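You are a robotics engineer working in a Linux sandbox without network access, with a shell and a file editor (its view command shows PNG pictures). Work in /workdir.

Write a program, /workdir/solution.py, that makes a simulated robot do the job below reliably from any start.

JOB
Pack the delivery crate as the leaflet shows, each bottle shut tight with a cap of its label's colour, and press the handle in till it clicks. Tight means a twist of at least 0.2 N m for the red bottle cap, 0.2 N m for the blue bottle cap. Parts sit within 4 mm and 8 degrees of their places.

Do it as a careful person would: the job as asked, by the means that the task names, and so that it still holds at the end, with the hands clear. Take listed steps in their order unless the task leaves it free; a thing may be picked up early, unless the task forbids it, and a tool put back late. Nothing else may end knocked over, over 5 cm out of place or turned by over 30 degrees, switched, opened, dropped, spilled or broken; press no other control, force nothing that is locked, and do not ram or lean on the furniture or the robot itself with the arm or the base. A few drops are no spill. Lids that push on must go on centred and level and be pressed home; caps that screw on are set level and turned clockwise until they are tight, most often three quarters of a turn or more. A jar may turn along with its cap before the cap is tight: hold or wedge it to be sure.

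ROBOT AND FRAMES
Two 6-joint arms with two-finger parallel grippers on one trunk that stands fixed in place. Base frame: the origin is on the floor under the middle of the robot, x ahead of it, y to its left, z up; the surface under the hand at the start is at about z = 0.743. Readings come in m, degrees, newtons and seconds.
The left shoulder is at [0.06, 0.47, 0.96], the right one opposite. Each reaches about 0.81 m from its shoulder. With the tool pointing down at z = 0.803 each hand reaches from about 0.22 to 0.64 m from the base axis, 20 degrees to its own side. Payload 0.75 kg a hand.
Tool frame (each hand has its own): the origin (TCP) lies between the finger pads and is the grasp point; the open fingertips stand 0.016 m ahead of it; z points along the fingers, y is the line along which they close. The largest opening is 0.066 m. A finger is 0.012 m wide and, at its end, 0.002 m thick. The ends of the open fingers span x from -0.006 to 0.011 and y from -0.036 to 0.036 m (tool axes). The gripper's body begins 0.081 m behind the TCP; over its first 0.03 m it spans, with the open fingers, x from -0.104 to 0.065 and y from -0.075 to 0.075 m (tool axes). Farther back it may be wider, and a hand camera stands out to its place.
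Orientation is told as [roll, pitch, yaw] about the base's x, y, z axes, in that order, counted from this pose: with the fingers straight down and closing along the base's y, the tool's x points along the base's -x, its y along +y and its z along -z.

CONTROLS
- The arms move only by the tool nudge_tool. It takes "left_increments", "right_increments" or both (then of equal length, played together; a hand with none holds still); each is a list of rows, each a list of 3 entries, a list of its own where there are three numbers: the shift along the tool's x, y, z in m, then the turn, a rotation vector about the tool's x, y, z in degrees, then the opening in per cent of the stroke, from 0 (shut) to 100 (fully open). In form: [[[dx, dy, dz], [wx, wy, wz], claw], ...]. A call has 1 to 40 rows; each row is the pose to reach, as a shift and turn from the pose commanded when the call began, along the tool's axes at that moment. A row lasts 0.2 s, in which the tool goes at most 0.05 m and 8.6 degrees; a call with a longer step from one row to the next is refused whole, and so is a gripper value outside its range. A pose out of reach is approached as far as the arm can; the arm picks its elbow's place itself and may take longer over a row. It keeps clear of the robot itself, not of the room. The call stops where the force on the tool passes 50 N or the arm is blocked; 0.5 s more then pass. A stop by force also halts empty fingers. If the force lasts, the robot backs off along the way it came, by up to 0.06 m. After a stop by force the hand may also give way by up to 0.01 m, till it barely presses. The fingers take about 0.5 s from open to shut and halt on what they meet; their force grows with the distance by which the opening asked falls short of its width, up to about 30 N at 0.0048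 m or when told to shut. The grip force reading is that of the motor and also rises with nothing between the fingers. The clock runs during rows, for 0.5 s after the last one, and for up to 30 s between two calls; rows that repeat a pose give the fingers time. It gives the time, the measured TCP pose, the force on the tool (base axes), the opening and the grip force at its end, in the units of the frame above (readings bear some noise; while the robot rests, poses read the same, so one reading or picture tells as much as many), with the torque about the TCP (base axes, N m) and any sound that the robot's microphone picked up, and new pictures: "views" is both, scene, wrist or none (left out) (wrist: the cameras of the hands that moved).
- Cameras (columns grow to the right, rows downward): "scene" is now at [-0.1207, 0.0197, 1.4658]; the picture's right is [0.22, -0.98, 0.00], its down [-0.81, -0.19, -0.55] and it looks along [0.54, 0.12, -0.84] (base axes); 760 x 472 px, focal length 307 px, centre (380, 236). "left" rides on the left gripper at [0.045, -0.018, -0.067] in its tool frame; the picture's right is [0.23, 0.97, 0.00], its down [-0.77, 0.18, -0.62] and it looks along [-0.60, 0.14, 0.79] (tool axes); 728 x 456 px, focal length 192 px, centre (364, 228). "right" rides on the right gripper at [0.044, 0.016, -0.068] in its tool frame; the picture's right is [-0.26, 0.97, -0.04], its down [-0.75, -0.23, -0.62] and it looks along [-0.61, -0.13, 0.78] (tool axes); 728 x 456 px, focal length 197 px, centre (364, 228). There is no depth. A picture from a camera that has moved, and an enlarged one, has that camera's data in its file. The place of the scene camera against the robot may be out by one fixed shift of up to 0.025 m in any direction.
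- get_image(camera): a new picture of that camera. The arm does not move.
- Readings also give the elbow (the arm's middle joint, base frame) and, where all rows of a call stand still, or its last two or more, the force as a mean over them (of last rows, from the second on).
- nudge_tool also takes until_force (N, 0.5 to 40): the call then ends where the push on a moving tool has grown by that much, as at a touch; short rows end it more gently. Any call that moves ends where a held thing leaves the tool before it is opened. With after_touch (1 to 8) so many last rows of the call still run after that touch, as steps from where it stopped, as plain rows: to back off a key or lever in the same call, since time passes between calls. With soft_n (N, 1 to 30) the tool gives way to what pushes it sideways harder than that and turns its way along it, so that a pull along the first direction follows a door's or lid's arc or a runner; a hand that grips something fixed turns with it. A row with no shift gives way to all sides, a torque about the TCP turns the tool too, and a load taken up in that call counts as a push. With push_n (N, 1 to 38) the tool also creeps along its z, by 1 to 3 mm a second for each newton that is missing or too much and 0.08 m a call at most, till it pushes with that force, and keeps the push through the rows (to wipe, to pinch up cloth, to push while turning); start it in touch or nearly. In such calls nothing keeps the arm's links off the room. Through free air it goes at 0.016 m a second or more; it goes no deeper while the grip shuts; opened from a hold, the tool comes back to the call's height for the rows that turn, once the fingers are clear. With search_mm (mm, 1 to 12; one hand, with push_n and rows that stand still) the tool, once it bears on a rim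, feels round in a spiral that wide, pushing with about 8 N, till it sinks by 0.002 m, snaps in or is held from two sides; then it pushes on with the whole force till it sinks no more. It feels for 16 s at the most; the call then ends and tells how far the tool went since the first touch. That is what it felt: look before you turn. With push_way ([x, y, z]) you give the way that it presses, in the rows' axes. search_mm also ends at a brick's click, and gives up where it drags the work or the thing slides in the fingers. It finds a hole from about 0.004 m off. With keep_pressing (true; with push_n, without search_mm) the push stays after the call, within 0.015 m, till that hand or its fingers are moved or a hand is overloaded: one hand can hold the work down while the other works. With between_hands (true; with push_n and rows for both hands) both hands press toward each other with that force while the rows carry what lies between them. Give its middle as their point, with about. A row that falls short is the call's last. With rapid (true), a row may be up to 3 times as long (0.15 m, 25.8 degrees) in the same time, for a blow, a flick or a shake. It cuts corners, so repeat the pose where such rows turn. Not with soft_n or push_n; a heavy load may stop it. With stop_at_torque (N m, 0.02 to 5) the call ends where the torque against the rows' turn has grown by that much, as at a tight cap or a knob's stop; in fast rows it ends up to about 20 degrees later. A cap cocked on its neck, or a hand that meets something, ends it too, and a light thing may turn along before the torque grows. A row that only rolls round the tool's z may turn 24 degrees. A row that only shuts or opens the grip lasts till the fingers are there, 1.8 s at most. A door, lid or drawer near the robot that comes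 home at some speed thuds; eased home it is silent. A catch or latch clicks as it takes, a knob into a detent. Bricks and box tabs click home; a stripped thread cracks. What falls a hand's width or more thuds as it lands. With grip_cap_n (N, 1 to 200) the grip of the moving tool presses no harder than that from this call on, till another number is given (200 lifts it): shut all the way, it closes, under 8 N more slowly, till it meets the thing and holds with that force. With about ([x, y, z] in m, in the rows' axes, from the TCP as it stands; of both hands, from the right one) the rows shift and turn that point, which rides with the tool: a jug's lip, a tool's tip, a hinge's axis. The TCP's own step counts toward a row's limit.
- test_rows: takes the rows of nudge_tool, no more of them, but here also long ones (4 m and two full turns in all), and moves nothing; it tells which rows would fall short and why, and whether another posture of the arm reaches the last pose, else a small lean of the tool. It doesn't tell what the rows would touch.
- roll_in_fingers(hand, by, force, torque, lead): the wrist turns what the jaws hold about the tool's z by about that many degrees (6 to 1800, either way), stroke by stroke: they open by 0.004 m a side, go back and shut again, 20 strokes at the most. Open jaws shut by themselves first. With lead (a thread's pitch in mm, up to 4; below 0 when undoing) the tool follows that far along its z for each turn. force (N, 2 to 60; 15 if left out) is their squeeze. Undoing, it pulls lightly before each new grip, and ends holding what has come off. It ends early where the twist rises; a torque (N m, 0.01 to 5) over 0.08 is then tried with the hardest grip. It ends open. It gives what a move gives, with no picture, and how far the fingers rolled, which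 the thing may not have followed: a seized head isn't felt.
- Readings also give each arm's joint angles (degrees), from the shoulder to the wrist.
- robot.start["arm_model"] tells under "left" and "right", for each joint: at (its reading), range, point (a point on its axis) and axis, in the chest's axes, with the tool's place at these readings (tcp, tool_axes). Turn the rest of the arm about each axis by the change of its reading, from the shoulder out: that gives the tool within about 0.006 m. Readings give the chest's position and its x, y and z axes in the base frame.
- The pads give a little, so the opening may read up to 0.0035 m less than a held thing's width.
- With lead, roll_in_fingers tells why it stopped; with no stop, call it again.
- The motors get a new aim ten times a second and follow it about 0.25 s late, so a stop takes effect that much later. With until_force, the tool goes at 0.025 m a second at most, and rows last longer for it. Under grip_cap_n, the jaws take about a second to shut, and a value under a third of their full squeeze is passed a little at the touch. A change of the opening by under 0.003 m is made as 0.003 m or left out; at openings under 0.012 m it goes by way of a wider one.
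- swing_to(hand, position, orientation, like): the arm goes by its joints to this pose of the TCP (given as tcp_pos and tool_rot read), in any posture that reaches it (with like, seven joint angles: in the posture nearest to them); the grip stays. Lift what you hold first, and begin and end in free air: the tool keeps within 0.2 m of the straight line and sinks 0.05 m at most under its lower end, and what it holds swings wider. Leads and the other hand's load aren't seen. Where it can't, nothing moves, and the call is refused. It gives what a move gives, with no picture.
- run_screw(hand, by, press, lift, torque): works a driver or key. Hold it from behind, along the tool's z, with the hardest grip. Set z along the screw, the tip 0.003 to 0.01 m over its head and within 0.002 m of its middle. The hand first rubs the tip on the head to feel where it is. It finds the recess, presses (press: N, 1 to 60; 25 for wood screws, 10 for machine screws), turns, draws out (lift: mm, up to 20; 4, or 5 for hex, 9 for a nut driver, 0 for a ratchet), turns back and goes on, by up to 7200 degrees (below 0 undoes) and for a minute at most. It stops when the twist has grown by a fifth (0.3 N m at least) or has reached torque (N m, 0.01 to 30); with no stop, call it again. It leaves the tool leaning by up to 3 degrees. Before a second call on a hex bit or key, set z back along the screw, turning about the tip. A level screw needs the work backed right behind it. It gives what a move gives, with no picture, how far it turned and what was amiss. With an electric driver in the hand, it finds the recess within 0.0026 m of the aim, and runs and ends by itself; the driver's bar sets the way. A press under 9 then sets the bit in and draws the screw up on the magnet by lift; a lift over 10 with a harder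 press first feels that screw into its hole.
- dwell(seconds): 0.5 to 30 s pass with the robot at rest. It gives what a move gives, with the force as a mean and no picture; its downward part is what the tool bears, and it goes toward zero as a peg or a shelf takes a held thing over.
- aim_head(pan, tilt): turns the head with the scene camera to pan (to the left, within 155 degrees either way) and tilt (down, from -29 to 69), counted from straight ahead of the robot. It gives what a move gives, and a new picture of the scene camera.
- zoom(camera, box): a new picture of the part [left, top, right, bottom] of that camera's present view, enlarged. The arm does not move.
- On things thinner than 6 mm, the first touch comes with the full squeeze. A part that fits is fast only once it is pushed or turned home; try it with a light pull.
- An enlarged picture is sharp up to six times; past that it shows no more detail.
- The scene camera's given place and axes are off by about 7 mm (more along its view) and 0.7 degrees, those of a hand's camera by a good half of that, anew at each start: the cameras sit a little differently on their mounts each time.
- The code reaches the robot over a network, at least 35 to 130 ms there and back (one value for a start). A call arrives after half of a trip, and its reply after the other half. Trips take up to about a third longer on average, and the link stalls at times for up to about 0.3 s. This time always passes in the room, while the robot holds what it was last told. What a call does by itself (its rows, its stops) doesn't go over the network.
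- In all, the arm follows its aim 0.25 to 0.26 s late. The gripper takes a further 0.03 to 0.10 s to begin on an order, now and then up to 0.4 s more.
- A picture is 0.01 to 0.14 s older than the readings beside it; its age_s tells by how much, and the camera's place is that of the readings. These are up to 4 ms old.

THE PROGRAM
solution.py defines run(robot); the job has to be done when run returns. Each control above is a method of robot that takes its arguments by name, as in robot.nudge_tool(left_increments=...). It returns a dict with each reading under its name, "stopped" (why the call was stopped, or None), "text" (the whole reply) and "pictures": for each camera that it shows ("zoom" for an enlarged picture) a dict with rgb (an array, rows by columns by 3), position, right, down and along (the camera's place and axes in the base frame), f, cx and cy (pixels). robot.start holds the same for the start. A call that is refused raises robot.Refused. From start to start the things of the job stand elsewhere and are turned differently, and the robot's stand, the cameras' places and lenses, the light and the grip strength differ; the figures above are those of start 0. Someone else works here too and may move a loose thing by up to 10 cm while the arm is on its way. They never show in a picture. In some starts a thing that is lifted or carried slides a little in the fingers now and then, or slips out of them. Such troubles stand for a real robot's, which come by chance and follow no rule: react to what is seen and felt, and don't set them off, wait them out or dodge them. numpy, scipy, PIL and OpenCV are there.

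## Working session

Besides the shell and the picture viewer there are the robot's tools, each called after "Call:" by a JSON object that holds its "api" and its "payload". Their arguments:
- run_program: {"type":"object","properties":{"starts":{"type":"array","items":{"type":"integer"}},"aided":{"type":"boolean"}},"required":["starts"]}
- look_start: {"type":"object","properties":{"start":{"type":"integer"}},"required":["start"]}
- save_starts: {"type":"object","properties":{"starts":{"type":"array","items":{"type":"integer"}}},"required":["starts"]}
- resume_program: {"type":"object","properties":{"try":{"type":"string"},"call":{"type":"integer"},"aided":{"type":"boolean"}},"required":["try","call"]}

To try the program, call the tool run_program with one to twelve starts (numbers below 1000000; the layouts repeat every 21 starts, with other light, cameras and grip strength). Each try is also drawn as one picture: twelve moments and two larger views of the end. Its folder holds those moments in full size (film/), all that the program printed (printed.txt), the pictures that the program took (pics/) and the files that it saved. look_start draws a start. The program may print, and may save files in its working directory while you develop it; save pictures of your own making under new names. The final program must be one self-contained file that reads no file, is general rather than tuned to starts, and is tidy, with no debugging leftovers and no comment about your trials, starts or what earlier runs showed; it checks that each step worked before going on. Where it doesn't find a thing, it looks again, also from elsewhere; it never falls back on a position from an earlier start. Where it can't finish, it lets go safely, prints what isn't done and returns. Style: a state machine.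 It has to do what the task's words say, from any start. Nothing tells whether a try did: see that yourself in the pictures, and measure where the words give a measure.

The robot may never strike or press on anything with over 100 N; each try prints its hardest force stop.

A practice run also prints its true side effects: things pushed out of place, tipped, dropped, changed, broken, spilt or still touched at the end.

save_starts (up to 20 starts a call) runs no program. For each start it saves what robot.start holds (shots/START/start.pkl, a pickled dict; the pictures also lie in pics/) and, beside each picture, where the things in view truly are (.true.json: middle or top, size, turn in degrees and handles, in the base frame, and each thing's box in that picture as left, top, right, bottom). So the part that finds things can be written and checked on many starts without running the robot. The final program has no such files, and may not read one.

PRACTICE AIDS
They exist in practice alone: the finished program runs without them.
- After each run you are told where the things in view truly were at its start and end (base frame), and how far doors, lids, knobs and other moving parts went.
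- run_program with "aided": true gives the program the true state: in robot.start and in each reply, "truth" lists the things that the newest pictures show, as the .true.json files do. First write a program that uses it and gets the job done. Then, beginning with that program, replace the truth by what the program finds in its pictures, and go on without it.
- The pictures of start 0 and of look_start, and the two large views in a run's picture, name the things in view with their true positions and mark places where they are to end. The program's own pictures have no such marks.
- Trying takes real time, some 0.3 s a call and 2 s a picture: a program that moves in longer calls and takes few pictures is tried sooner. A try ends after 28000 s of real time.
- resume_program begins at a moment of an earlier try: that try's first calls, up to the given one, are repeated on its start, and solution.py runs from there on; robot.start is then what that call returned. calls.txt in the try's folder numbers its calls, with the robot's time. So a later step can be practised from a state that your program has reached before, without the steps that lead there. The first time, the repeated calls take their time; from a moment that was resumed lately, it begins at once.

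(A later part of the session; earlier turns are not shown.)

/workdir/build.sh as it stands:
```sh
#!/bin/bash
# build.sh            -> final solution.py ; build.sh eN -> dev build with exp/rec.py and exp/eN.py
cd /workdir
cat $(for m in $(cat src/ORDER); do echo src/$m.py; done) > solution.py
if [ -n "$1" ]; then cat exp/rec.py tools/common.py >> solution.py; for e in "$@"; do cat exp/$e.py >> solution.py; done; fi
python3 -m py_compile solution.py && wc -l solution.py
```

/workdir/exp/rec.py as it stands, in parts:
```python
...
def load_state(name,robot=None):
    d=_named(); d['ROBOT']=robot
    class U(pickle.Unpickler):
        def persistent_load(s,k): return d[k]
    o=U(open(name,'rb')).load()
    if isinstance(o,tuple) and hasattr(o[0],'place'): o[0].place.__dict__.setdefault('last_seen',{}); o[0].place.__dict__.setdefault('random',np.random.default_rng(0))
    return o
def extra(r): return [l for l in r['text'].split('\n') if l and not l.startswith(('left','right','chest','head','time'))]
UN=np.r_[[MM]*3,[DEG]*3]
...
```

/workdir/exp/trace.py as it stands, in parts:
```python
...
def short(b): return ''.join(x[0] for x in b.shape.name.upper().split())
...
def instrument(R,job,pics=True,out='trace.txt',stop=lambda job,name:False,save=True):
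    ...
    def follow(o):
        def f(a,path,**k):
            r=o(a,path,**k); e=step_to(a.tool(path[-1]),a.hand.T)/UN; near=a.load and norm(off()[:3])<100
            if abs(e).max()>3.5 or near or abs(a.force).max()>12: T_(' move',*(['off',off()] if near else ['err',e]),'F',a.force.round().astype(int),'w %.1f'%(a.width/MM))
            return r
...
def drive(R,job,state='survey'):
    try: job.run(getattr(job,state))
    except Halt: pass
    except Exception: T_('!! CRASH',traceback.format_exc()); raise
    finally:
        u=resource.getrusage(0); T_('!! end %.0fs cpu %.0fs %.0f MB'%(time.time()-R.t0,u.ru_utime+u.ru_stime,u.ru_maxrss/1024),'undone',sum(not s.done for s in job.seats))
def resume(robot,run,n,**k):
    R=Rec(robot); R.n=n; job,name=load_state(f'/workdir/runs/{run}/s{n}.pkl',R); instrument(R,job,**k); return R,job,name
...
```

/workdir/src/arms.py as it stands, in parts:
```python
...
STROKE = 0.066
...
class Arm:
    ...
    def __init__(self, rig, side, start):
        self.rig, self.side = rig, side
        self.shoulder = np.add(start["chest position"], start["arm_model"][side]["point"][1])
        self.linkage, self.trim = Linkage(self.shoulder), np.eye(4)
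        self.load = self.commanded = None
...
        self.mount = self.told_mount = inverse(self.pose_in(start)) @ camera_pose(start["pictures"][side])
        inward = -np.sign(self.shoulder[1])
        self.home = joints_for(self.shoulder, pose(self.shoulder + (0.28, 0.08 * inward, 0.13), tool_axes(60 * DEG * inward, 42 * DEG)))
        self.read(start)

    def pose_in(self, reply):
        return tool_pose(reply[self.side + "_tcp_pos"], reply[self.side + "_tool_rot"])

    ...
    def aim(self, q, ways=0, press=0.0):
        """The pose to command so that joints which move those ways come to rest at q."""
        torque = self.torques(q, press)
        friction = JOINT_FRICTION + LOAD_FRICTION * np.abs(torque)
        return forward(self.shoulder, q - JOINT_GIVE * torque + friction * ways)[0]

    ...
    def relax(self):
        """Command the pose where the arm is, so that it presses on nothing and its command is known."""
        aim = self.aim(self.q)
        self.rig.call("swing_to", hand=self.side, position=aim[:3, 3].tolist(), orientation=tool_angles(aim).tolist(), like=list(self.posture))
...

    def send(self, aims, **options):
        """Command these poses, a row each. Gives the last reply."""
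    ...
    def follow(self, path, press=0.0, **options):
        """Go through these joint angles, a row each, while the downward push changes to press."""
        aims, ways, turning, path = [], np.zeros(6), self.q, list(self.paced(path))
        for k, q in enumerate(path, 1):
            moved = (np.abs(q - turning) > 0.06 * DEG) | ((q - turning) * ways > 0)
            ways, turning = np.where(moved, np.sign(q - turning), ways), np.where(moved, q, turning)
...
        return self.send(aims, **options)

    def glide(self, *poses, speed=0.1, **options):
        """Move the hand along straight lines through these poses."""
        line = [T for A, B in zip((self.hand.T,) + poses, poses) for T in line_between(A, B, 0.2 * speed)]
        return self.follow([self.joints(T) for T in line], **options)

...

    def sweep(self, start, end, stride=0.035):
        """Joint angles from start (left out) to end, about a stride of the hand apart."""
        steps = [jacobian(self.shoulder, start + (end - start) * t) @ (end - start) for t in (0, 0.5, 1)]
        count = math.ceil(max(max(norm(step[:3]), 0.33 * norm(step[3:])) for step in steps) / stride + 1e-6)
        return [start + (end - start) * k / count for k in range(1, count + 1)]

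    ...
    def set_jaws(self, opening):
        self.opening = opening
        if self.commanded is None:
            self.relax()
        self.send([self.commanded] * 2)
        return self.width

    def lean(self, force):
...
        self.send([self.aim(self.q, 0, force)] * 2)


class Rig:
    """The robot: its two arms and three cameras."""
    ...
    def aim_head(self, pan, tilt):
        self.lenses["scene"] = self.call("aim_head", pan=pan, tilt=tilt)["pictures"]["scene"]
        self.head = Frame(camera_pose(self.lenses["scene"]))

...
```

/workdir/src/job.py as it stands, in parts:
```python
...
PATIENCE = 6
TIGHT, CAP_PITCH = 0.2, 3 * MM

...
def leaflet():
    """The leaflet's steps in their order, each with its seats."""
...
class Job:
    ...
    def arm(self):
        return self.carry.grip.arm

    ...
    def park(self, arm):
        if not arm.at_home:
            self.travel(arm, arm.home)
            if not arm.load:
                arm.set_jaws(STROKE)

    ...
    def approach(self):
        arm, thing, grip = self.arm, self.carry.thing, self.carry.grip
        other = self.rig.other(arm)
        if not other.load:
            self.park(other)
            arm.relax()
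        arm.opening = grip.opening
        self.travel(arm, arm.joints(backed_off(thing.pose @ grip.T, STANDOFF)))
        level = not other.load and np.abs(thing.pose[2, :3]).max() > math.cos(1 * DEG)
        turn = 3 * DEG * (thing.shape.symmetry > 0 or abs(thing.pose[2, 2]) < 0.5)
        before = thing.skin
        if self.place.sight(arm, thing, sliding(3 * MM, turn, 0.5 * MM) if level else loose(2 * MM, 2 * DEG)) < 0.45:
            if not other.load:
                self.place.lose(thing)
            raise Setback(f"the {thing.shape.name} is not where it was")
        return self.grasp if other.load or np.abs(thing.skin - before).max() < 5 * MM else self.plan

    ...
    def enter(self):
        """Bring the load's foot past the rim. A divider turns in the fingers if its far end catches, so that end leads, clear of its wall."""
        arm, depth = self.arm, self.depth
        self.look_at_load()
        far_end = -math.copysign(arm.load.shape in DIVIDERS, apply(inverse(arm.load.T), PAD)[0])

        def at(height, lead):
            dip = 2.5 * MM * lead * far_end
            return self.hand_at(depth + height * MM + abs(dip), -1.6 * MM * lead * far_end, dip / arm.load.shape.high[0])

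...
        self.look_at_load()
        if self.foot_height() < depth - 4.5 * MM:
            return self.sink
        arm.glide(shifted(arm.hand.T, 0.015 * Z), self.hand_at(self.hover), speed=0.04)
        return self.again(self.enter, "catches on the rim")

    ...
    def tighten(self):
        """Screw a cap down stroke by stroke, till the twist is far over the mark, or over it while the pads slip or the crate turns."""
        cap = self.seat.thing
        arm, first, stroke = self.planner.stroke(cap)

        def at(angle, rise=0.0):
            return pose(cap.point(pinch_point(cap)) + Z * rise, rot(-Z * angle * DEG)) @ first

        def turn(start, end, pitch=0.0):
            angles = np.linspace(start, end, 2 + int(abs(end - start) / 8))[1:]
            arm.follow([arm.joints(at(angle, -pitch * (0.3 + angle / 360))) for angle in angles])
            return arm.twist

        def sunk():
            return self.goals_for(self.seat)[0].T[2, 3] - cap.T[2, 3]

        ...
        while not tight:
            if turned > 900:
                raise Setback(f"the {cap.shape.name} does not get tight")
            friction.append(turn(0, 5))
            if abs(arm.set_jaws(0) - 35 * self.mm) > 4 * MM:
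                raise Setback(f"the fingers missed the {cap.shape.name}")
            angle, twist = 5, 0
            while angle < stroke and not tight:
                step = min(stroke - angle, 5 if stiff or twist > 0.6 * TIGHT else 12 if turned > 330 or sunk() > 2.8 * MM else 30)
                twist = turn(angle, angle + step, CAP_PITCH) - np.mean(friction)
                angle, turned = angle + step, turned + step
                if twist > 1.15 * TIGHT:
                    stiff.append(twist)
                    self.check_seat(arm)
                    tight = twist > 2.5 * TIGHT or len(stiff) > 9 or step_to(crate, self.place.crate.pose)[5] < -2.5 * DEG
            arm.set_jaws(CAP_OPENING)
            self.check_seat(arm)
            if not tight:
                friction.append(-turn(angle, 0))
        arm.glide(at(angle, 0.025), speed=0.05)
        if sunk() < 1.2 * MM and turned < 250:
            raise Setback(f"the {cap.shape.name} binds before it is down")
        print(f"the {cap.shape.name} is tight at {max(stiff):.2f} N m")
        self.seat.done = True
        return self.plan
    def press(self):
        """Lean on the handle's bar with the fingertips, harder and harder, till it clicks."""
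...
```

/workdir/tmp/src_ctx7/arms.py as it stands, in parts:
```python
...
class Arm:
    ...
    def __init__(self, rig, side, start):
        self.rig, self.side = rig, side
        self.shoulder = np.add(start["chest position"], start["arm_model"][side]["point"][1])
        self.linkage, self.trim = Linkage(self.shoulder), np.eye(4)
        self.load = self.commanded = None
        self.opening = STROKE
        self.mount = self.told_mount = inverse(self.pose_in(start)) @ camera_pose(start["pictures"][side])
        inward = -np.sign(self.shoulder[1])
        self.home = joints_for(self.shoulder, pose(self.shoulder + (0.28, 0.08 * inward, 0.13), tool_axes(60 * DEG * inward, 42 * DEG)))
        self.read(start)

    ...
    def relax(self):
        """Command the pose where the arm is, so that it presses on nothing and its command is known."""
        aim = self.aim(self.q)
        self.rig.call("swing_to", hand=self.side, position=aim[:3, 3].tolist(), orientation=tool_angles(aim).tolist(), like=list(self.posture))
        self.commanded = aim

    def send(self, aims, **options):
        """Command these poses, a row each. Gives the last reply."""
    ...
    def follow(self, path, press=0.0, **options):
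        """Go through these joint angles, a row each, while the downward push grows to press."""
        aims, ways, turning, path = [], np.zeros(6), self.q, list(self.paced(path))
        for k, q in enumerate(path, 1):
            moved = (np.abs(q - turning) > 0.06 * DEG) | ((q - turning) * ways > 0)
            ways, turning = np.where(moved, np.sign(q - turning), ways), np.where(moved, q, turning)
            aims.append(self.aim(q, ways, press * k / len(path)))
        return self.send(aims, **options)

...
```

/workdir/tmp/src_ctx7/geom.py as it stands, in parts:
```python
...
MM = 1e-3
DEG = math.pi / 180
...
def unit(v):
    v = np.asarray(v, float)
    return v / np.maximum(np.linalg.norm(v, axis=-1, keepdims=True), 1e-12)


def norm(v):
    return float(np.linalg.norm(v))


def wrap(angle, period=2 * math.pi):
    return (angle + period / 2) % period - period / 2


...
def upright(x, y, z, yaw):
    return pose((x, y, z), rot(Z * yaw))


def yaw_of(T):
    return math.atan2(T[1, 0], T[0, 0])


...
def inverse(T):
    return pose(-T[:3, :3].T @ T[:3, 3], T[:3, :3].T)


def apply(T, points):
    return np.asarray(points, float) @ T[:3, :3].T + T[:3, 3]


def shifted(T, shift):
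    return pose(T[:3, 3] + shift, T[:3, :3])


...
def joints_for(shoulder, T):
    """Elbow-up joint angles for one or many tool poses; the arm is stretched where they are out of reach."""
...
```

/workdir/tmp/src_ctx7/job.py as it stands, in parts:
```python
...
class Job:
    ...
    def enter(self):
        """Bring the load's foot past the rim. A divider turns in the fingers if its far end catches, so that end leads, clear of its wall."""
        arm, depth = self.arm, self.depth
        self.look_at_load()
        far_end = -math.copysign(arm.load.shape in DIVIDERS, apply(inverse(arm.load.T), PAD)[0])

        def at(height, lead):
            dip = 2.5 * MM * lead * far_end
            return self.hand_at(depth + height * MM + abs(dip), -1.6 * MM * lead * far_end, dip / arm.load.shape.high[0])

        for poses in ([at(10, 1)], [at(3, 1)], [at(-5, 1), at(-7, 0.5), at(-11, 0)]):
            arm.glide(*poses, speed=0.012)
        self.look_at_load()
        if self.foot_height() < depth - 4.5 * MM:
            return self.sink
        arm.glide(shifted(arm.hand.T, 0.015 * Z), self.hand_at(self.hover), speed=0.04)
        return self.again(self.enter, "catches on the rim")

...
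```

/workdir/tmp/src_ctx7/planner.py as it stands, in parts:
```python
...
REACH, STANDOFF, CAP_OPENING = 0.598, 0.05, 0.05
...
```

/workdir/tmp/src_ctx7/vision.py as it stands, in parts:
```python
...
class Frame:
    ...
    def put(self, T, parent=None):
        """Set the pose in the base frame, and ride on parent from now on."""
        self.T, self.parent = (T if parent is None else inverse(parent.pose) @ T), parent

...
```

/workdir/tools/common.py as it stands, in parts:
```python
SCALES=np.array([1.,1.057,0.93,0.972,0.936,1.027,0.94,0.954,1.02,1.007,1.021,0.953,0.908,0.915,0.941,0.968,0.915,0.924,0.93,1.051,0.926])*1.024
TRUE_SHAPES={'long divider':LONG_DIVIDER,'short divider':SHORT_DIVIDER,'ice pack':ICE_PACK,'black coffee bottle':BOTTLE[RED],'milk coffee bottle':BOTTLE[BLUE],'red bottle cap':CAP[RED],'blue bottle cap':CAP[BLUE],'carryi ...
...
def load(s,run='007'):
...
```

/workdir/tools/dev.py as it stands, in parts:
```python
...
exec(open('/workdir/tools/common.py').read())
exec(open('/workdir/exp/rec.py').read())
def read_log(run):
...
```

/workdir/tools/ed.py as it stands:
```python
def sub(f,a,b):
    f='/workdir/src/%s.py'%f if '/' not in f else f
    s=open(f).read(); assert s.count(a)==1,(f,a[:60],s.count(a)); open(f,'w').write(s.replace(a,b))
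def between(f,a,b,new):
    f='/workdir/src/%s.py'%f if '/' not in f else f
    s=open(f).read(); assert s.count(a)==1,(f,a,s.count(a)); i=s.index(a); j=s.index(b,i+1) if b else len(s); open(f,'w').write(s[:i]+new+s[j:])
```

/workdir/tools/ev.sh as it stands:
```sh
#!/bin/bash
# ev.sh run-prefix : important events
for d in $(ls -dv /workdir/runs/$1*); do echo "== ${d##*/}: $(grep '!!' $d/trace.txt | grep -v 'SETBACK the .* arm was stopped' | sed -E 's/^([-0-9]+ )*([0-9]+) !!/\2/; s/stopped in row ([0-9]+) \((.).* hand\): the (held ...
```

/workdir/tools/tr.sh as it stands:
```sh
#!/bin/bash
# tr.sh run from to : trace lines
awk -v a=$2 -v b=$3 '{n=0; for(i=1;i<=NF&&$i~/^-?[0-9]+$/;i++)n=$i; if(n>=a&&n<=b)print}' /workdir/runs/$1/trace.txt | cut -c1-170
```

```bash
cd /workdir && PYTHONPATH=tools python3 - <<'E'
from ed import *
sub('arms','''        self.opening = STROKE
''','''        self.opening, self.press = STROKE, 0.0
''')
sub('arms','''        self.commanded = aim

''','''        self.commanded, self.press = aim, 0.0

''')
sub('arms','''while the downward push grows to press."""''','''while the downward push changes to press."""''')
sub('arms','''            aims.append(self.aim(q, ways, press * k / len(path)))
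        return''','''            aims.append(self.aim(q, ways, self.press + (press - self.press) * k / len(path)))
        self.press = press
        return''')
sub('arms','''    def sweep(self''','''    def hover_at(self, T, speed):
        """Glide to a pose in free air. Where the hand comes to rest well beside it, later moves make up for that."""
        self.glide(T, speed=speed)
        miss = (self.hand.T - T)[:3, 3] * (1, 1, 0)
        self.commanded = shifted(self.commanded, unit(miss) * np.clip(norm(miss) - 1.2 * MM, 0, 2 * MM))

    def sweep(self''')
sub('arms','''        self.send([self.aim(self.q, 0, force)] * 2)
''','''        self.press = force
        self.send([self.aim(self.q, 0, force)] * 2)
''')
sub('job','''            self.park(other)
        arm.opening''','''            self.park(other)
            arm.relax()
        arm.opening''')
sub('job','''        for poses in ([at(10, 1)], [at(3, 1)], [at(-5, 1), at(-7, 0.5), at(-11, 0)]):
            arm.glide(*poses, speed=0.012)
''','''        arm.hover_at(at(10, 1), 0.012)
        arm.hover_at(at(3, 1), 0.012)
        arm.glide(at(-5, 1), at(-7, 0.5), at(-11, 0), speed=0.012)
''')
E
bash tools/tr.sh 034_start13 800 900 | grep -v ' fit ' | head; grep -h TIGHTEN runs/034_start13/trace.txt runs/030_start11/trace.txt | tr '\n' ' '; ls runs/030_start11 | tr '\n' ' ' | cut -c1-700
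```

```text
802 RELEASE
809 PLAN
809 TIGHTEN
809 stroke left tilt 0 180
4 817 shut 31.8
-7 4 831 shut 31.8
-5 2 845 shut 32.2
862 PLAN
866 APPROACH right H cost 6.9 open 22 tilt 50 40 (0, 0, 27.5)
874 GRASP
528 TIGHTEN 622 TIGHTEN 716 TIGHTEN 809 TIGHTEN 529 TIGHTEN 736 TIGHTEN 796 TIGHTEN 974 TIGHTEN 1130 TIGHTEN calls.txt film film.png log.pkl printed.txt s0.pkl s100.pkl s107.pkl s1089.pkl s1093.pkl s1098.pkl s110.pkl s1105.pkl s1106.pkl s1117.pkl s1123.pkl s1130.pkl s115.pkl s1218.pkl s122.pkl s1222.pkl s1228.pkl s123.pkl s1235.pkl s1236.pkl s1241.pkl s1251.pkl s1253.pkl s1264.pkl s1271.pkl s1278.pkl s1290.pkl s1307.pkl s135.pkl s146.pkl s154.pkl s161.pkl s166.pkl s171.pkl s174.pkl s179.pkl s186.pkl s190.pkl s195.pkl s202.pkl s203.pkl s214.pkl s222.pkl s229.pkl s233.pkl s238.pkl s245.pkl s247.pkl s258.pkl s266.pkl s273.pkl s277.pkl s283.pkl s290.pkl s291.pkl s302.pkl s310.pkl s317.pkl s320.pkl s326.pkl s333.pkl s334.pkl s345.pkl s353.pkl s360.pkl s363.pkl s369.pkl s376.pkl s377.pkl s388.pkl s396.pk
```

```bash
cd /workdir && PYTHONPATH=tools python3 - <<'E'
from ed import *
sub('job','TIGHT, CAP_PITCH = 0.2, 3 * MM','TIGHT, CAP_PITCH, HOLD_DOWN = 0.2, 3 * MM, 12')
sub('job','''        """Screw a cap down stroke by stroke, till the twist is far over the mark, or over it while the pads slip or the crate turns."""''',
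'''        """Screw a cap down stroke by stroke, leaning on it toward the end so that the crate stays put.

        It is tight when the twist is far over the mark, or over it while the pads slip or the crate turns."""''')
sub('job','''        def turn(start, end, pitch=0.0):''','''        def turn(start, end, pitch=0.0, press=0.0):''')
sub('job','''for angle in angles])
            return arm.twist''','''for angle in angles], press)
            return arm.twist''')
sub('job','''                step = min(stroke - angle, 5 if stiff or twist > 0.6 * TIGHT else 12 if turned > 330 or sunk() > 2.8 * MM else 30)
                twist = turn(angle, angle + step, CAP_PITCH) - np.mean(friction)
''','''                pace = 5 if stiff or twist > 0.6 * TIGHT else 12 if turned > 330 or sunk() > 2.8 * MM else 30
                step = min(stroke - angle, pace)
                twist = turn(angle, angle + step, CAP_PITCH, HOLD_DOWN * (pace < 30)) - np.mean(friction)
''')
sub('job','''            arm.set_jaws(CAP_OPENING)
            self.check_seat''','''            if arm.press:
                arm.lean(0)
            arm.set_jaws(CAP_OPENING)
            self.check_seat''')
sub('/workdir/exp/rec.py','''    return o
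def extra''','''    if isinstance(o,tuple) and hasattr(o[0],'rig'): [a.__dict__.setdefault('press',0.0) for a in o[0].rig.arms]
    return o
def extra''')
E
cat > exp/e20.py <<'E'
CASES=[('030_start6',559),('034_start13',716),('034_start15',823)]
def run(robot):
    def miss(c):
        j,_=load_state('/workdir/runs/%s/s%d.pkl'%c); return sum(abs(a.q-joints_for(a.shoulder,a.pose_in(robot.start))).max() for a in j.rig.arms)
    R,job,name=resume(robot,*min(CASES,key=miss),pics=False,stop=lambda j,n:n=='plan' and sum(s.done for s in j.seats)>done)
    done=sum(s.done for s in job.seats); drive(R,job,name)
E
./build.sh trace e20
```

```text
2392 solution.py
```

Call:
{"api": "resume_program", "payload": {"try": "034_start13", "call": 716, "aided": true}}

```text
start 13: the program crashed; ended at 865 s after 6 calls; force stops 0; side effects: the hand isn't clear of crate red1; picture: runs/036_start13/film.png
truly, at the start (base frame, m): long divider middle [0.374, 0.257, 0.763], turned 66.0 degrees; short divider middle [0.34, 0.272, 0.763], turned 66.0 degrees; ice pack middle [0.471, -0.261, 0.779], turned -177.0 degrees; short divider middle [0.306, 0.288, 0.763], turned 66.0 degrees; ice pack middle [0.451, 0.275, 0.779], turned -159.0 degrees; black coffee bottle middle [0.543, -0.028, 0.798], turned -1.0 degrees; black coffee bottle middle [0.505, 0.142, 0.798], turned 169.0 degrees; milk coffee bottle middle [0.319, 0.448, 0.798], turned -81.0 degrees; milk coffee bottle middle [0.6, -0.118, 0.798], turned 107.0 degrees; red bottle cap middle [0.257, 0.124, 0.742], turned 147.0 degrees; red bottle cap middle [0.292, 0.075, 0.742], turned -81.0 degrees; blue bottle cap middle [0.205, 0.234, 0.742], turned -52.0 degrees; blue bottle cap middle [0.212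, -0.028, 0.742], turned -57.0 degrees; carrying handle middle [0.399, -0.131, 0.743], turned -86.0 degrees; slotted stand middle [0.34, 0.272, 0.743], turned -114.0 degrees; delivery crate middle [0.393, 0.085, 0.765], turned -83.0 degrees
truly, at the end (base frame, m): long divider middle [0.396, 0.088, 0.766], turned 89.0 degrees; short divider middle [0.396, 0.072, 0.766], turned 179.0 degrees; ice pack middle [0.368, 0.088, 0.788], turned -90.0 degrees; short divider middle [0.397, 0.104, 0.766], turned 180.0 degrees; ice pack middle [0.426, 0.087, 0.788], turned -90.0 degrees; black coffee bottle middle [0.368, 0.133, 0.808], turned 0.0 degrees; black coffee bottle middle [0.425, 0.132, 0.808], turned 180.0 degrees; milk coffee bottle middle [0.425, 0.043, 0.808], turned -92.0 degrees; milk coffee bottle middle [0.367, 0.043, 0.808], turned 88.0 degrees; red bottle cap middle [0.425, 0.132, 0.87], turned -168.0 degrees; red bottle cap middle [0.292, 0.075, 0.742], turned -81.0 degrees; blue bottle cap middle [0.367, 0.043, 0.867], turned -24.0 degrees; blue bottle cap middle [0.425, 0.043, 0.867], turned -17.0 degrees; carrying handle middle [0.399, -0.131, 0.743], turned -86.0 degrees; delivery crate middle [0.396, 0.088, 0.765], turned -91.0 degrees; slotted stand middle [0.337, 0.274, 0.743], turned -114.0 degrees
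Traceback (most recent call last):
  File "solution.py", line 2392, in run
    done=sum(s.done for s in job.seats); drive(R,job,name)
                                         ~~~~~^^^^^^^^^^^^
  File "solution.py", line 2376, in drive
    try: job.run(getattr(job,state))
         ~~~~~~~^^^^^^^^^^^^^^^^^^^^
  File "solution.py", line 1893, in run
    state = state()
  File "solution.py", line 2368, in f
    try: return o(j)
                ~^^^
  File "solution.py", line 2123, in tighten
    friction.append(turn(0, 5))
                    ~~~~^^^^^^
  File "solution.py", line 2108, in turn
    arm.follow([arm.joints(at(angle, -pitch * (0.3 + angle / 360))) for angle in angles], press)
    ~~~~~~~~~~^^^^^^^^^^^^^^^^^^^^^^^^^^^^^^^^^^^^^^^^^^^^^^^^^^^^^^^^^^^^^^^^^^^^^^^^^^^^^^^^^^
TypeError: instrument.<locals>.follow.<locals>.f() takes 2 positional arguments but 3 were given
```

Call:
{"api": "resume_program", "payload": {"try": "034_start15", "call": 823, "aided": true}}

```text
start 15: the program crashed; ended at 930 s after 46 calls; force stops 0; side effects: the hand isn't clear of crate blue1 cap; picture: runs/037_start15/film.png
truly, at the start (base frame, m): long divider middle [0.41, 0.238, 0.761], turned 88.0 degrees; short divider middle [0.371, 0.239, 0.761], turned 88.0 degrees; ice pack middle [0.539, -0.348, 0.778], turned -9.0 degrees; short divider middle [0.35, 0.234, 0.761], turned 87.0 degrees; ice pack middle [0.627, 0.14, 0.778], turned -99.0 degrees; black coffee bottle middle [0.667, -0.078, 0.799], turned 154.0 degrees; black coffee bottle middle [0.541, 0.283, 0.799], turned -87.0 degrees; milk coffee bottle middle [0.544, -0.231, 0.799], turned 58.0 degrees; milk coffee bottle middle [0.386, -0.125, 0.799], turned -148.0 degrees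; red bottle cap middle [0.565, 0.165, 0.739], turned -8.0 degrees; red bottle cap middle [0.336, 0.112, 0.739], turned 114.0 degrees; blue bottle cap middle [0.379, 0.034, 0.739], turned -123.0 degrees; blue bottle cap middle [0.327, -0.026, 0.739], turned 20.0 degrees; carrying handle middle [0.363, -0.281, 0.74], turned -96.0 degrees; delivery crate middle [0.516, 0.005, 0.763], turned -127.0 degrees; slotted stand middle [0.371, 0.239, 0.74], turned -92.0 degrees
truly, at the end (base frame, m): long divider middle [0.518, 0.005, 0.765], turned -128.0 degrees; short divider middle [0.508, -0.008, 0.765], turned 143.0 degrees; ice pack middle [0.495, 0.024, 0.788], turned -127.0 degrees; short divider middle [0.528, 0.018, 0.765], turned -37.0 degrees; ice pack middle [0.542, -0.013, 0.788], turned -127.0 degrees; black coffee bottle middle [0.522, 0.061, 0.809], turned 140.0 degrees; black coffee bottle middle [0.571, 0.024, 0.809], turned -129.0 degrees; milk coffee bottle middle [0.513, -0.052, 0.809], turned 53.0 degrees; milk coffee bottle middle [0.465, -0.015, 0.809], turned -127.0 degrees; red bottle cap middle [0.522, 0.061, 0.871], turned -155.0 degrees; red bottle cap middle [0.571, 0.024, 0.871], turned 71.0 degrees; blue bottle cap middle [0.379, 0.034, 0.739], turned -123.0 degrees; blue bottle cap middle [0.513, -0.052, 0.875], turned -61.0 degrees; carrying handle middle [0.363, -0.281, 0.74], turned -96.0 degrees; delivery crate middle [0.518, 0.005, 0.763], turned -127.0 degrees; leaflet middle [0.836, -0.044, 0.87], turned -96.0 degrees
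Traceback (most recent call last):
  File "solution.py", line 2392, in run
    done=sum(s.done for s in job.seats); drive(R,job,name)
                                         ~~~~~^^^^^^^^^^^^
  File "solution.py", line 2376, in drive
    try: job.run(getattr(job,state))
         ~~~~~~~^^^^^^^^^^^^^^^^^^^^
  File "solution.py", line 1893, in run
    state = state()
  File "solution.py", line 2368, in f
    try: return o(j)
                ~^^^
  File "solution.py", line 2123, in tighten
    friction.append(turn(0, 5))
                    ~~~~^^^^^^
  File "solution.py", line 2108, in turn
    arm.follow([arm.joints(at(angle, -pitch * (0.3 + angle / 360))) for angle in angles], press)
    ~~~~~~~~~~^^^^^^^^^^^^^^^^^^^^^^^^^^^^^^^^^^^^^^^^^^^^^^^^^^^^^^^^^^^^^^^^^^^^^^^^^^^^^^^^^^
TypeError: instrument.<locals>.follow.<locals>.f() takes 2 positional arguments but 3 were given
```

Call:
{"api": "resume_program", "payload": {"try": "030_start6", "call": 559, "aided": true}}

```text
start 6: the program ran to its end; ended at 863 s after 155 calls; force stops 0; side effects: none; picture: runs/038_start6/film.png
truly, at the start (base frame, m): long divider middle [0.387, 0.356, 0.771], turned 93.0 degrees; short divider middle [0.328, 0.36, 0.776], turned 86.0 degrees; ice pack middle [0.493, 0.32, 0.793], turned 40.0 degrees; short divider middle [0.29, 0.363, 0.776], turned 86.0 degrees; ice pack middle [0.325, 0.065, 0.793], turned 100.0 degrees; black coffee bottle middle [0.437, 0.485, 0.813], turned 156.0 degrees; black coffee bottle middle [0.512, -0.068, 0.813], turned -90.0 degrees; milk coffee bottle middle [0.606, -0.104, 0.813], turned -138.0 degrees; milk coffee bottle middle [0.572, 0.047, 0.813], turned -161.0 degrees; red bottle cap middle [0.62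, 0.227, 0.755], turned -71.0 degrees; red bottle cap middle [0.329, 0.019, 0.755], turned -78.0 degrees; blue bottle cap middle [0.291, 0.195, 0.755], turned 73.0 degrees; blue bottle cap middle [0.318, 0.119, 0.755], turned -116.0 degrees; carrying handle middle [0.325, -0.13, 0.756], turned -92.0 degrees; delivery crate middle [0.462, 0.162, 0.778], turned -55.0 degrees; slotted stand middle [0.328, 0.36, 0.756], turned -94.0 degrees
truly, at the end (base frame, m): long divider middle [0.463, 0.161, 0.78], turned 126.0 degrees; short divider middle [0.473, 0.147, 0.78], turned -144.0 degrees; ice pack middle [0.488, 0.178, 0.802], turned 126.0 degrees; ice pack middle [0.44, 0.143, 0.802], turned 126.0 degrees; black coffee bottle middle [0.46, 0.217, 0.822], turned 126.0 degrees; black coffee bottle middle [0.412, 0.18, 0.822], turned -53.0 degrees; milk coffee bottle middle [0.468, 0.105, 0.822], turned -144.0 degrees; milk coffee bottle middle [0.515, 0.141, 0.822], turned -144.0 degrees; red bottle cap middle [0.62, 0.227, 0.755], turned -71.0 degrees; red bottle cap middle [0.329, 0.019, 0.755], turned -78.0 degrees; blue bottle cap middle [0.291, 0.195, 0.755], turned 73.0 degrees; blue bottle cap middle [0.318, 0.119, 0.755], turned -116.0 degrees; carrying handle middle [0.325, -0.13, 0.756], turned -92.0 degrees; delivery crate middle [0.463, 0.161, 0.778], turned -54.0 degrees; slotted stand middle [0.323, 0.362, 0.756], turned -93.0 degrees; blue drip filter middle [0.275, -0.32, 0.778], turned -106.0 degrees
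```

```bash
cd /workdir && bash tools/ev.sh 038; bash tools/tr.sh 037_start15 835 862 | cut -c1-120; sed -i 's/def f(a,path,\*\*k):/def f(a,path,*b,**k):/; s/r=o(a,path,\*\*k)/r=o(a,path,*b,**k)/' exp/trace.py && ./build.sh trace e20
```

```text
== 038_start6: 670 found RB [390 166 847] lean 44 |714 end 413s cpu 224s 379 MB undone 5|
838 fit 0.98 ERR [0 3 -1] 
838 BRING
839 move off [0.8 1.4 24.3 -0.2 -0.4 0.1] F [0 0 0] w 33.8
839 ENTER
843 fit 1.00 ok BC[0.5 -0.7 1.1 -0.2 -0.7 -0.2] off [2.1 0.3 24.3 -0.6 -1.4 -0.2]
844 move off [-0.2 -1.0 19.9 0 -0.3 -0.1] F [6 6 0] w 33.8
845 move off [-0.3 -2.3 11.1 -0.4 -0.1 0.1] F [-2 -2 1] w 33.8
846 move off [-0.2 0.3 1.4 0.1 -0.1 0.1] F [0 2 5] w 33.8
850 fit 0.98 ok off [-0.5 0.8 1.0 0.5 -0.2 0]
850 SINK
851 move off [0.1 1.1 1.3 0.6 -0.1 0.1] F [-3 -2 5] w 33.8
852 move off [0.9 1.8 1.4 0.4 0 0.2] F [-2 -2 6] w 33.8
856 fit 0.98 ok off [0.7 1.7 1.3 -0.1 0.2 0.1]
856 RELEASE
2392 solution.py
```

Call:
{"api": "resume_program", "payload": {"try": "034_start13", "call": 716, "aided": true}}

```text
start 13: the program ran to its end; ended at 928 s after 59 calls; force stops 0; side effects: the hand isn't clear of crate red0 cap; picture: runs/039_start13/film.png
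truly, at the start (base frame, m): long divider middle [0.374, 0.257, 0.763], turned 66.0 degrees; short divider middle [0.34, 0.272, 0.763], turned 66.0 degrees; ice pack middle [0.471, -0.261, 0.779], turned -177.0 degrees; short divider middle [0.306, 0.288, 0.763], turned 66.0 degrees; ice pack middle [0.451, 0.275, 0.779], turned -159.0 degrees; black coffee bottle middle [0.543, -0.028, 0.798], turned -1.0 degrees; black coffee bottle middle [0.505, 0.142, 0.798], turned 169.0 degrees; milk coffee bottle middle [0.319, 0.448, 0.798], turned -81.0 degrees; milk coffee bottle middle [0.6, -0.118, 0.798], turned 107.0 degrees; red bottle cap middle [0.257, 0.124, 0.742], turned 147.0 degrees; red bottle cap middle [0.292, 0.075, 0.742], turned -81.0 degrees; blue bottle cap middle [0.205, 0.234, 0.742], turned -52.0 degrees; blue bottle cap middle [0.212, -0.028, 0.742], turned -57.0 degrees; carrying handle middle [0.399, -0.131, 0.743], turned -86.0 degrees; slotted stand middle [0.34, 0.272, 0.743], turned -114.0 degrees; delivery crate middle [0.393, 0.085, 0.765], turned -83.0 degrees
truly, at the end (base frame, m): long divider middle [0.394, 0.089, 0.766], turned 87.0 degrees; short divider middle [0.393, 0.073, 0.766], turned 177.0 degrees; ice pack middle [0.366, 0.091, 0.788], turned -92.0 degrees; short divider middle [0.395, 0.104, 0.766], turned 177.0 degrees; ice pack middle [0.424, 0.087, 0.788], turned -93.0 degrees; black coffee bottle middle [0.368, 0.135, 0.808], turned -3.0 degrees; black coffee bottle middle [0.425, 0.132, 0.808], turned 173.0 degrees; milk coffee bottle middle [0.421, 0.043, 0.808], turned -94.0 degrees; milk coffee bottle middle [0.363, 0.046, 0.808], turned 86.0 degrees; red bottle cap middle [0.425, 0.132, 0.867], turned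 139.0 degrees; red bottle cap middle [0.292, 0.075, 0.742], turned -81.0 degrees; blue bottle cap middle [0.363, 0.046, 0.867], turned -27.0 degrees; blue bottle cap middle [0.421, 0.043, 0.867], turned -19.0 degrees; carrying handle middle [0.399, -0.131, 0.743], turned -86.0 degrees; delivery crate middle [0.394, 0.089, 0.765], turned -93.0 degrees; slotted stand middle [0.337, 0.274, 0.743], turned -114.0 degrees
the red cap is tight at 0.87 N m
```

Call:
{"api": "resume_program", "payload": {"try": "034_start15", "call": 823, "aided": true}}

```text
start 15: the program ran to its end; ended at 1028 s after 144 calls; force stops 0; side effects: the hand isn't clear of crate blue1 cap; picture: runs/040_start15/film.png
truly, at the start (base frame, m): long divider middle [0.41, 0.238, 0.761], turned 88.0 degrees; short divider middle [0.371, 0.239, 0.761], turned 88.0 degrees; ice pack middle [0.539, -0.348, 0.778], turned -9.0 degrees; short divider middle [0.35, 0.234, 0.761], turned 87.0 degrees; ice pack middle [0.627, 0.14, 0.778], turned -99.0 degrees; black coffee bottle middle [0.667, -0.078, 0.799], turned 154.0 degrees; black coffee bottle middle [0.541, 0.283, 0.799], turned -87.0 degrees; milk coffee bottle middle [0.544, -0.231, 0.799], turned 58.0 degrees; milk coffee bottle middle [0.386, -0.125, 0.799], turned -148.0 degrees; red bottle cap middle [0.565, 0.165, 0.739], turned -8.0 degrees; red bottle cap middle [0.336, 0.112, 0.739], turned 114.0 degrees; blue bottle cap middle [0.379, 0.034, 0.739], turned -123.0 degrees; blue bottle cap middle [0.327, -0.026, 0.739], turned 20.0 degrees; carrying handle middle [0.363, -0.281, 0.74], turned -96.0 degrees; delivery crate middle [0.516, 0.005, 0.763], turned -127.0 degrees; slotted stand middle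 [0.371, 0.239, 0.74], turned -92.0 degrees
truly, at the end (base frame, m): long divider middle [0.518, 0.005, 0.765], turned -128.0 degrees; short divider middle [0.508, -0.008, 0.765], turned 143.0 degrees; ice pack middle [0.494, 0.024, 0.788], turned -127.0 degrees; short divider middle [0.528, 0.018, 0.765], turned -37.0 degrees; ice pack middle [0.542, -0.013, 0.788], turned -127.0 degrees; black coffee bottle middle [0.522, 0.061, 0.809], turned 140.0 degrees; black coffee bottle middle [0.571, 0.024, 0.809], turned -129.0 degrees; milk coffee bottle middle [0.514, -0.051, 0.809], turned 50.0 degrees; milk coffee bottle middle [0.465, -0.015, 0.809], turned -127.0 degrees; red bottle cap middle [0.522, 0.061, 0.871], turned -156.0 degrees; red bottle cap middle [0.571, 0.024, 0.871], turned 71.0 degrees; blue bottle cap middle [0.379, 0.034, 0.739], turned -123.0 degrees; blue bottle cap middle [0.514, -0.051, 0.871], turned 141.0 degrees; carrying handle middle [0.363, -0.281, 0.74], turned -96.0 degrees; delivery crate middle [0.518, 0.005, 0.763], turned -127.0 degrees; leaflet middle [0.836, -0.044, 0.87], turned -96.0 degrees
the blue cap is tight at 0.52 N m
```

```bash
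cd /workdir && for r in 039_start13 040_start15; do sed -n '/TIGHTEN/,$p' runs/$r/trace.txt | sed -E 's/[0-9]+ (fit|shut).*/|/' | tr '\n' ' ' | cut -c1-1500; echo; done; cd tools && export OMP_NUM_THREADS=1 && cat > judge.py <<'E'
# aided runs: worst offset (mm) and turn (deg) of each kind of part from its place, by the truth at the end
from dev import *
import glob
for run in sorted((os.path.basename(d) for p in sys.argv[1:] for d in glob.glob(f'../runs/{p}*'))):
    L=read_log(run); s=SCALES[int(run.split('start')[1])%21]; T=L[-1][2]['truth']
    H=[t for t in T if 'handle' in t['name']]
    if not H or H[0]['tilt']>5: print(run,'no handle'); continue
    z0=[t for _,_,r in L[:60] for t in r.get('truth') or [] if 'cap' in t['name']][0]['foot_top_z'][0]
    C=upright(*H[0]['centre'][:2],z0,H[0]['yaw']*DEG); red=[t for t in T if 'black' in t['name']][0]
    if apply(inverse(C),red['centre'])[0]>0: C=C@upright(0,0,0,math.pi)
    W=collections.defaultdict(list)
    for seat in sum(leaflet(),[]):
        at=np.add(seat.at,seat.host.at if seat.host else 0)*MM*s; c=[t for t in T if TRUE_SHAPES.get(t['name']) is seat.shape]
        if not c: W[short(seat)].append([99]*3); continue
        t=min(c,key=lambda t:norm((apply(inverse(C),t['centre'])-at)[:2])); d=apply(inverse(C),t['centre'])-at
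        W[short(seat)].append([norm(d[:2])/MM,(t['foot_top_z'][0]-z0-at[2])/MM,max(t['tilt'],0 if seat.host else abs(wrap(t['yaw']*DEG-yaw_of(C),math.pi/2))/DEG)])
    print(run,' '.join('%s %.1f/%+.0f/%.0f'%(k,*[max(x,key=abs) for x in zip(*v)]) for k,v in W.items()))
E
python3 judge.py 034
```

```text
716 TIGHTEN 716 stroke left tilt 0 180 | 1 | 6 5 11 8 3 5 | -1 0 | 5 7 5 4 6 8 | 2 5 | 753 move err [0.7 0.6 0.8 -0.3 -0.3 0.4] F [3 -2 16] w 31.8 7 754 move err [1.0 0.8 0.9 -0.2 -0.2 0.7] F [0 0 14] w 31.8 2 755 move err [1.2 0.6 0.9 -0.1 -0.2 0.4] F [2 0 14] w 31.8 5 756 move err [1.4 0.7 0.8 -0.2 -0.3 0.6] F [2 0 15] w 31.8 13 18 758 move err [1.9 0.4 0.7 -0.1 -0.2 0.7] F [3 0 14] w 31.8 17 33 | 764 move err [0.3 1.0 1.2 -0.1 0 2.1] F [-3 3 13] w 31.8 88 | | 775 !! end 124s cpu 8s 157 MB undone 2 

863 TIGHTEN 863 stroke right tilt 20 100 | 6 | 4 7 10 11 | -5 2 | -1 -1 -0 -2 | -4 6 | -2 1 -1 -5 | -3 -0 | -1 -0 -3 -10 -4 | -4 5 | 11 14 4 8 7 7 -6 2 | -5 3 | 4 6 30 | 45 | 39 | 56 | | 967 !! end 251s cpu 20s 157 MB undone 2 

034_start13 LD 1.0/-0/1 SD 0.6/-0/180 IP 1.4/-0/0 RB 1.3/-0/4 BB 1.0/-0/1 RC 1.3/-3/0 BC 1.0/-3/0 H 0.0/-2/0
034_start14 LD 1.4/+0/0 SD 0.6/+0/180 IP 0.5/+0/0 RB 0.5/+0/3 BB 1.0/+0/2 RC 0.5/-3/0 BC 1.0/-3/0 H 0.0/-1/0
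034_start15 LD 1.0/+0/0 SD 1.2/+0/180 IP 1.5/+0/0 RB 1.2/+0/3 BB 0.6/+0/4 RC 1.2/-3/0 BC 0.6/-3/0 H 0.0/-0/0
034_start16 LD 0.0/-0/1 SD 0.9/-0/180 IP 1.6/-0/1 RB 1.1/-0/2 BB 1.0/-0/1 RC 1.1/-3/0 BC 1.0/-3/0 H 0.0/-2/0
034_start17 LD 0.0/+1/0 SD 1.0/+1/180 IP 1.4/+1/0 RB 0.6/+1/3 BB 1.0/+1/3 RC 0.6/-4/0 BC 1.0/-4/0 H 0.0/-1/0
034_start18 LD 1.0/-1/0 SD 0.6/-1/180 IP 1.9/-1/0 RB 1.2/-1/4 BB 1.1/-1/2 RC 1.2/-3/0 BC 1.1/-3/0 H 0.0/-1/0
034_start19 LD 0.0/+0/0 SD 1.2/+0/180 IP 0.6/+0/0 RB 1.1/+0/3 BB 1.8/+0/2 RC 1.1/-3/0 BC 1.8/-3/0 H 0.0/-2/0
034_start20 LD 1.0/+1/0 SD 1.1/+1/180 IP 0.6/+1/1 RB 0.6/+1/3 BB 0.6/+1/2 RC 0.6/-3/0 BC 0.6/-3/0 H 0.0/-1/0
```

```bash
cd /workdir; sed -i "s/max(t\['tilt'\],0 if/max(abs(t['tilt']-180*(seat.shape is SHORT_DIVIDER)),0 if/" tools/judge.py; python3 - <<'E'
import json,glob,collections
C=collections.Counter()
for f in glob.glob('shots/*/pics/*scene.true.json'):
    d=json.load(open(f)); d=d if isinstance(d,list) else d.get('things',d)
    for t in d: C[t['name'],t['tilt']]+=1
print({k:v for k,v in C.items() if any(w in k[0] for w in ('divider','ice','bottle','handle'))})
E
cat > exp/e22.py <<'E'
def run(robot):
    rig=Rig(robot)
    for a in rig.arms: a.follow(a.sweep(a.q,a.home))
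    r=robot.aim_head(pan=5,tilt=38); 
    for k,box in enumerate(([230,150,410,262],[350,150,530,262])): pass
    p=robot.zoom(camera='scene',box=[250,155,510,316])['pictures']['zoom']; cv2.imwrite('leaflet.png',p['rgb'][...,::-1])
E
./build.sh e22
```

```text
{('long divider', 0): 27, ('short divider', 180): 54, ('ice pack', 0): 54, ('black coffee bottle', 0): 54, ('milk coffee bottle', 0): 54, ('red bottle cap', 0): 54, ('blue bottle cap', 0): 54, ('carrying handle', 90): 27}
2306 solution.py
```

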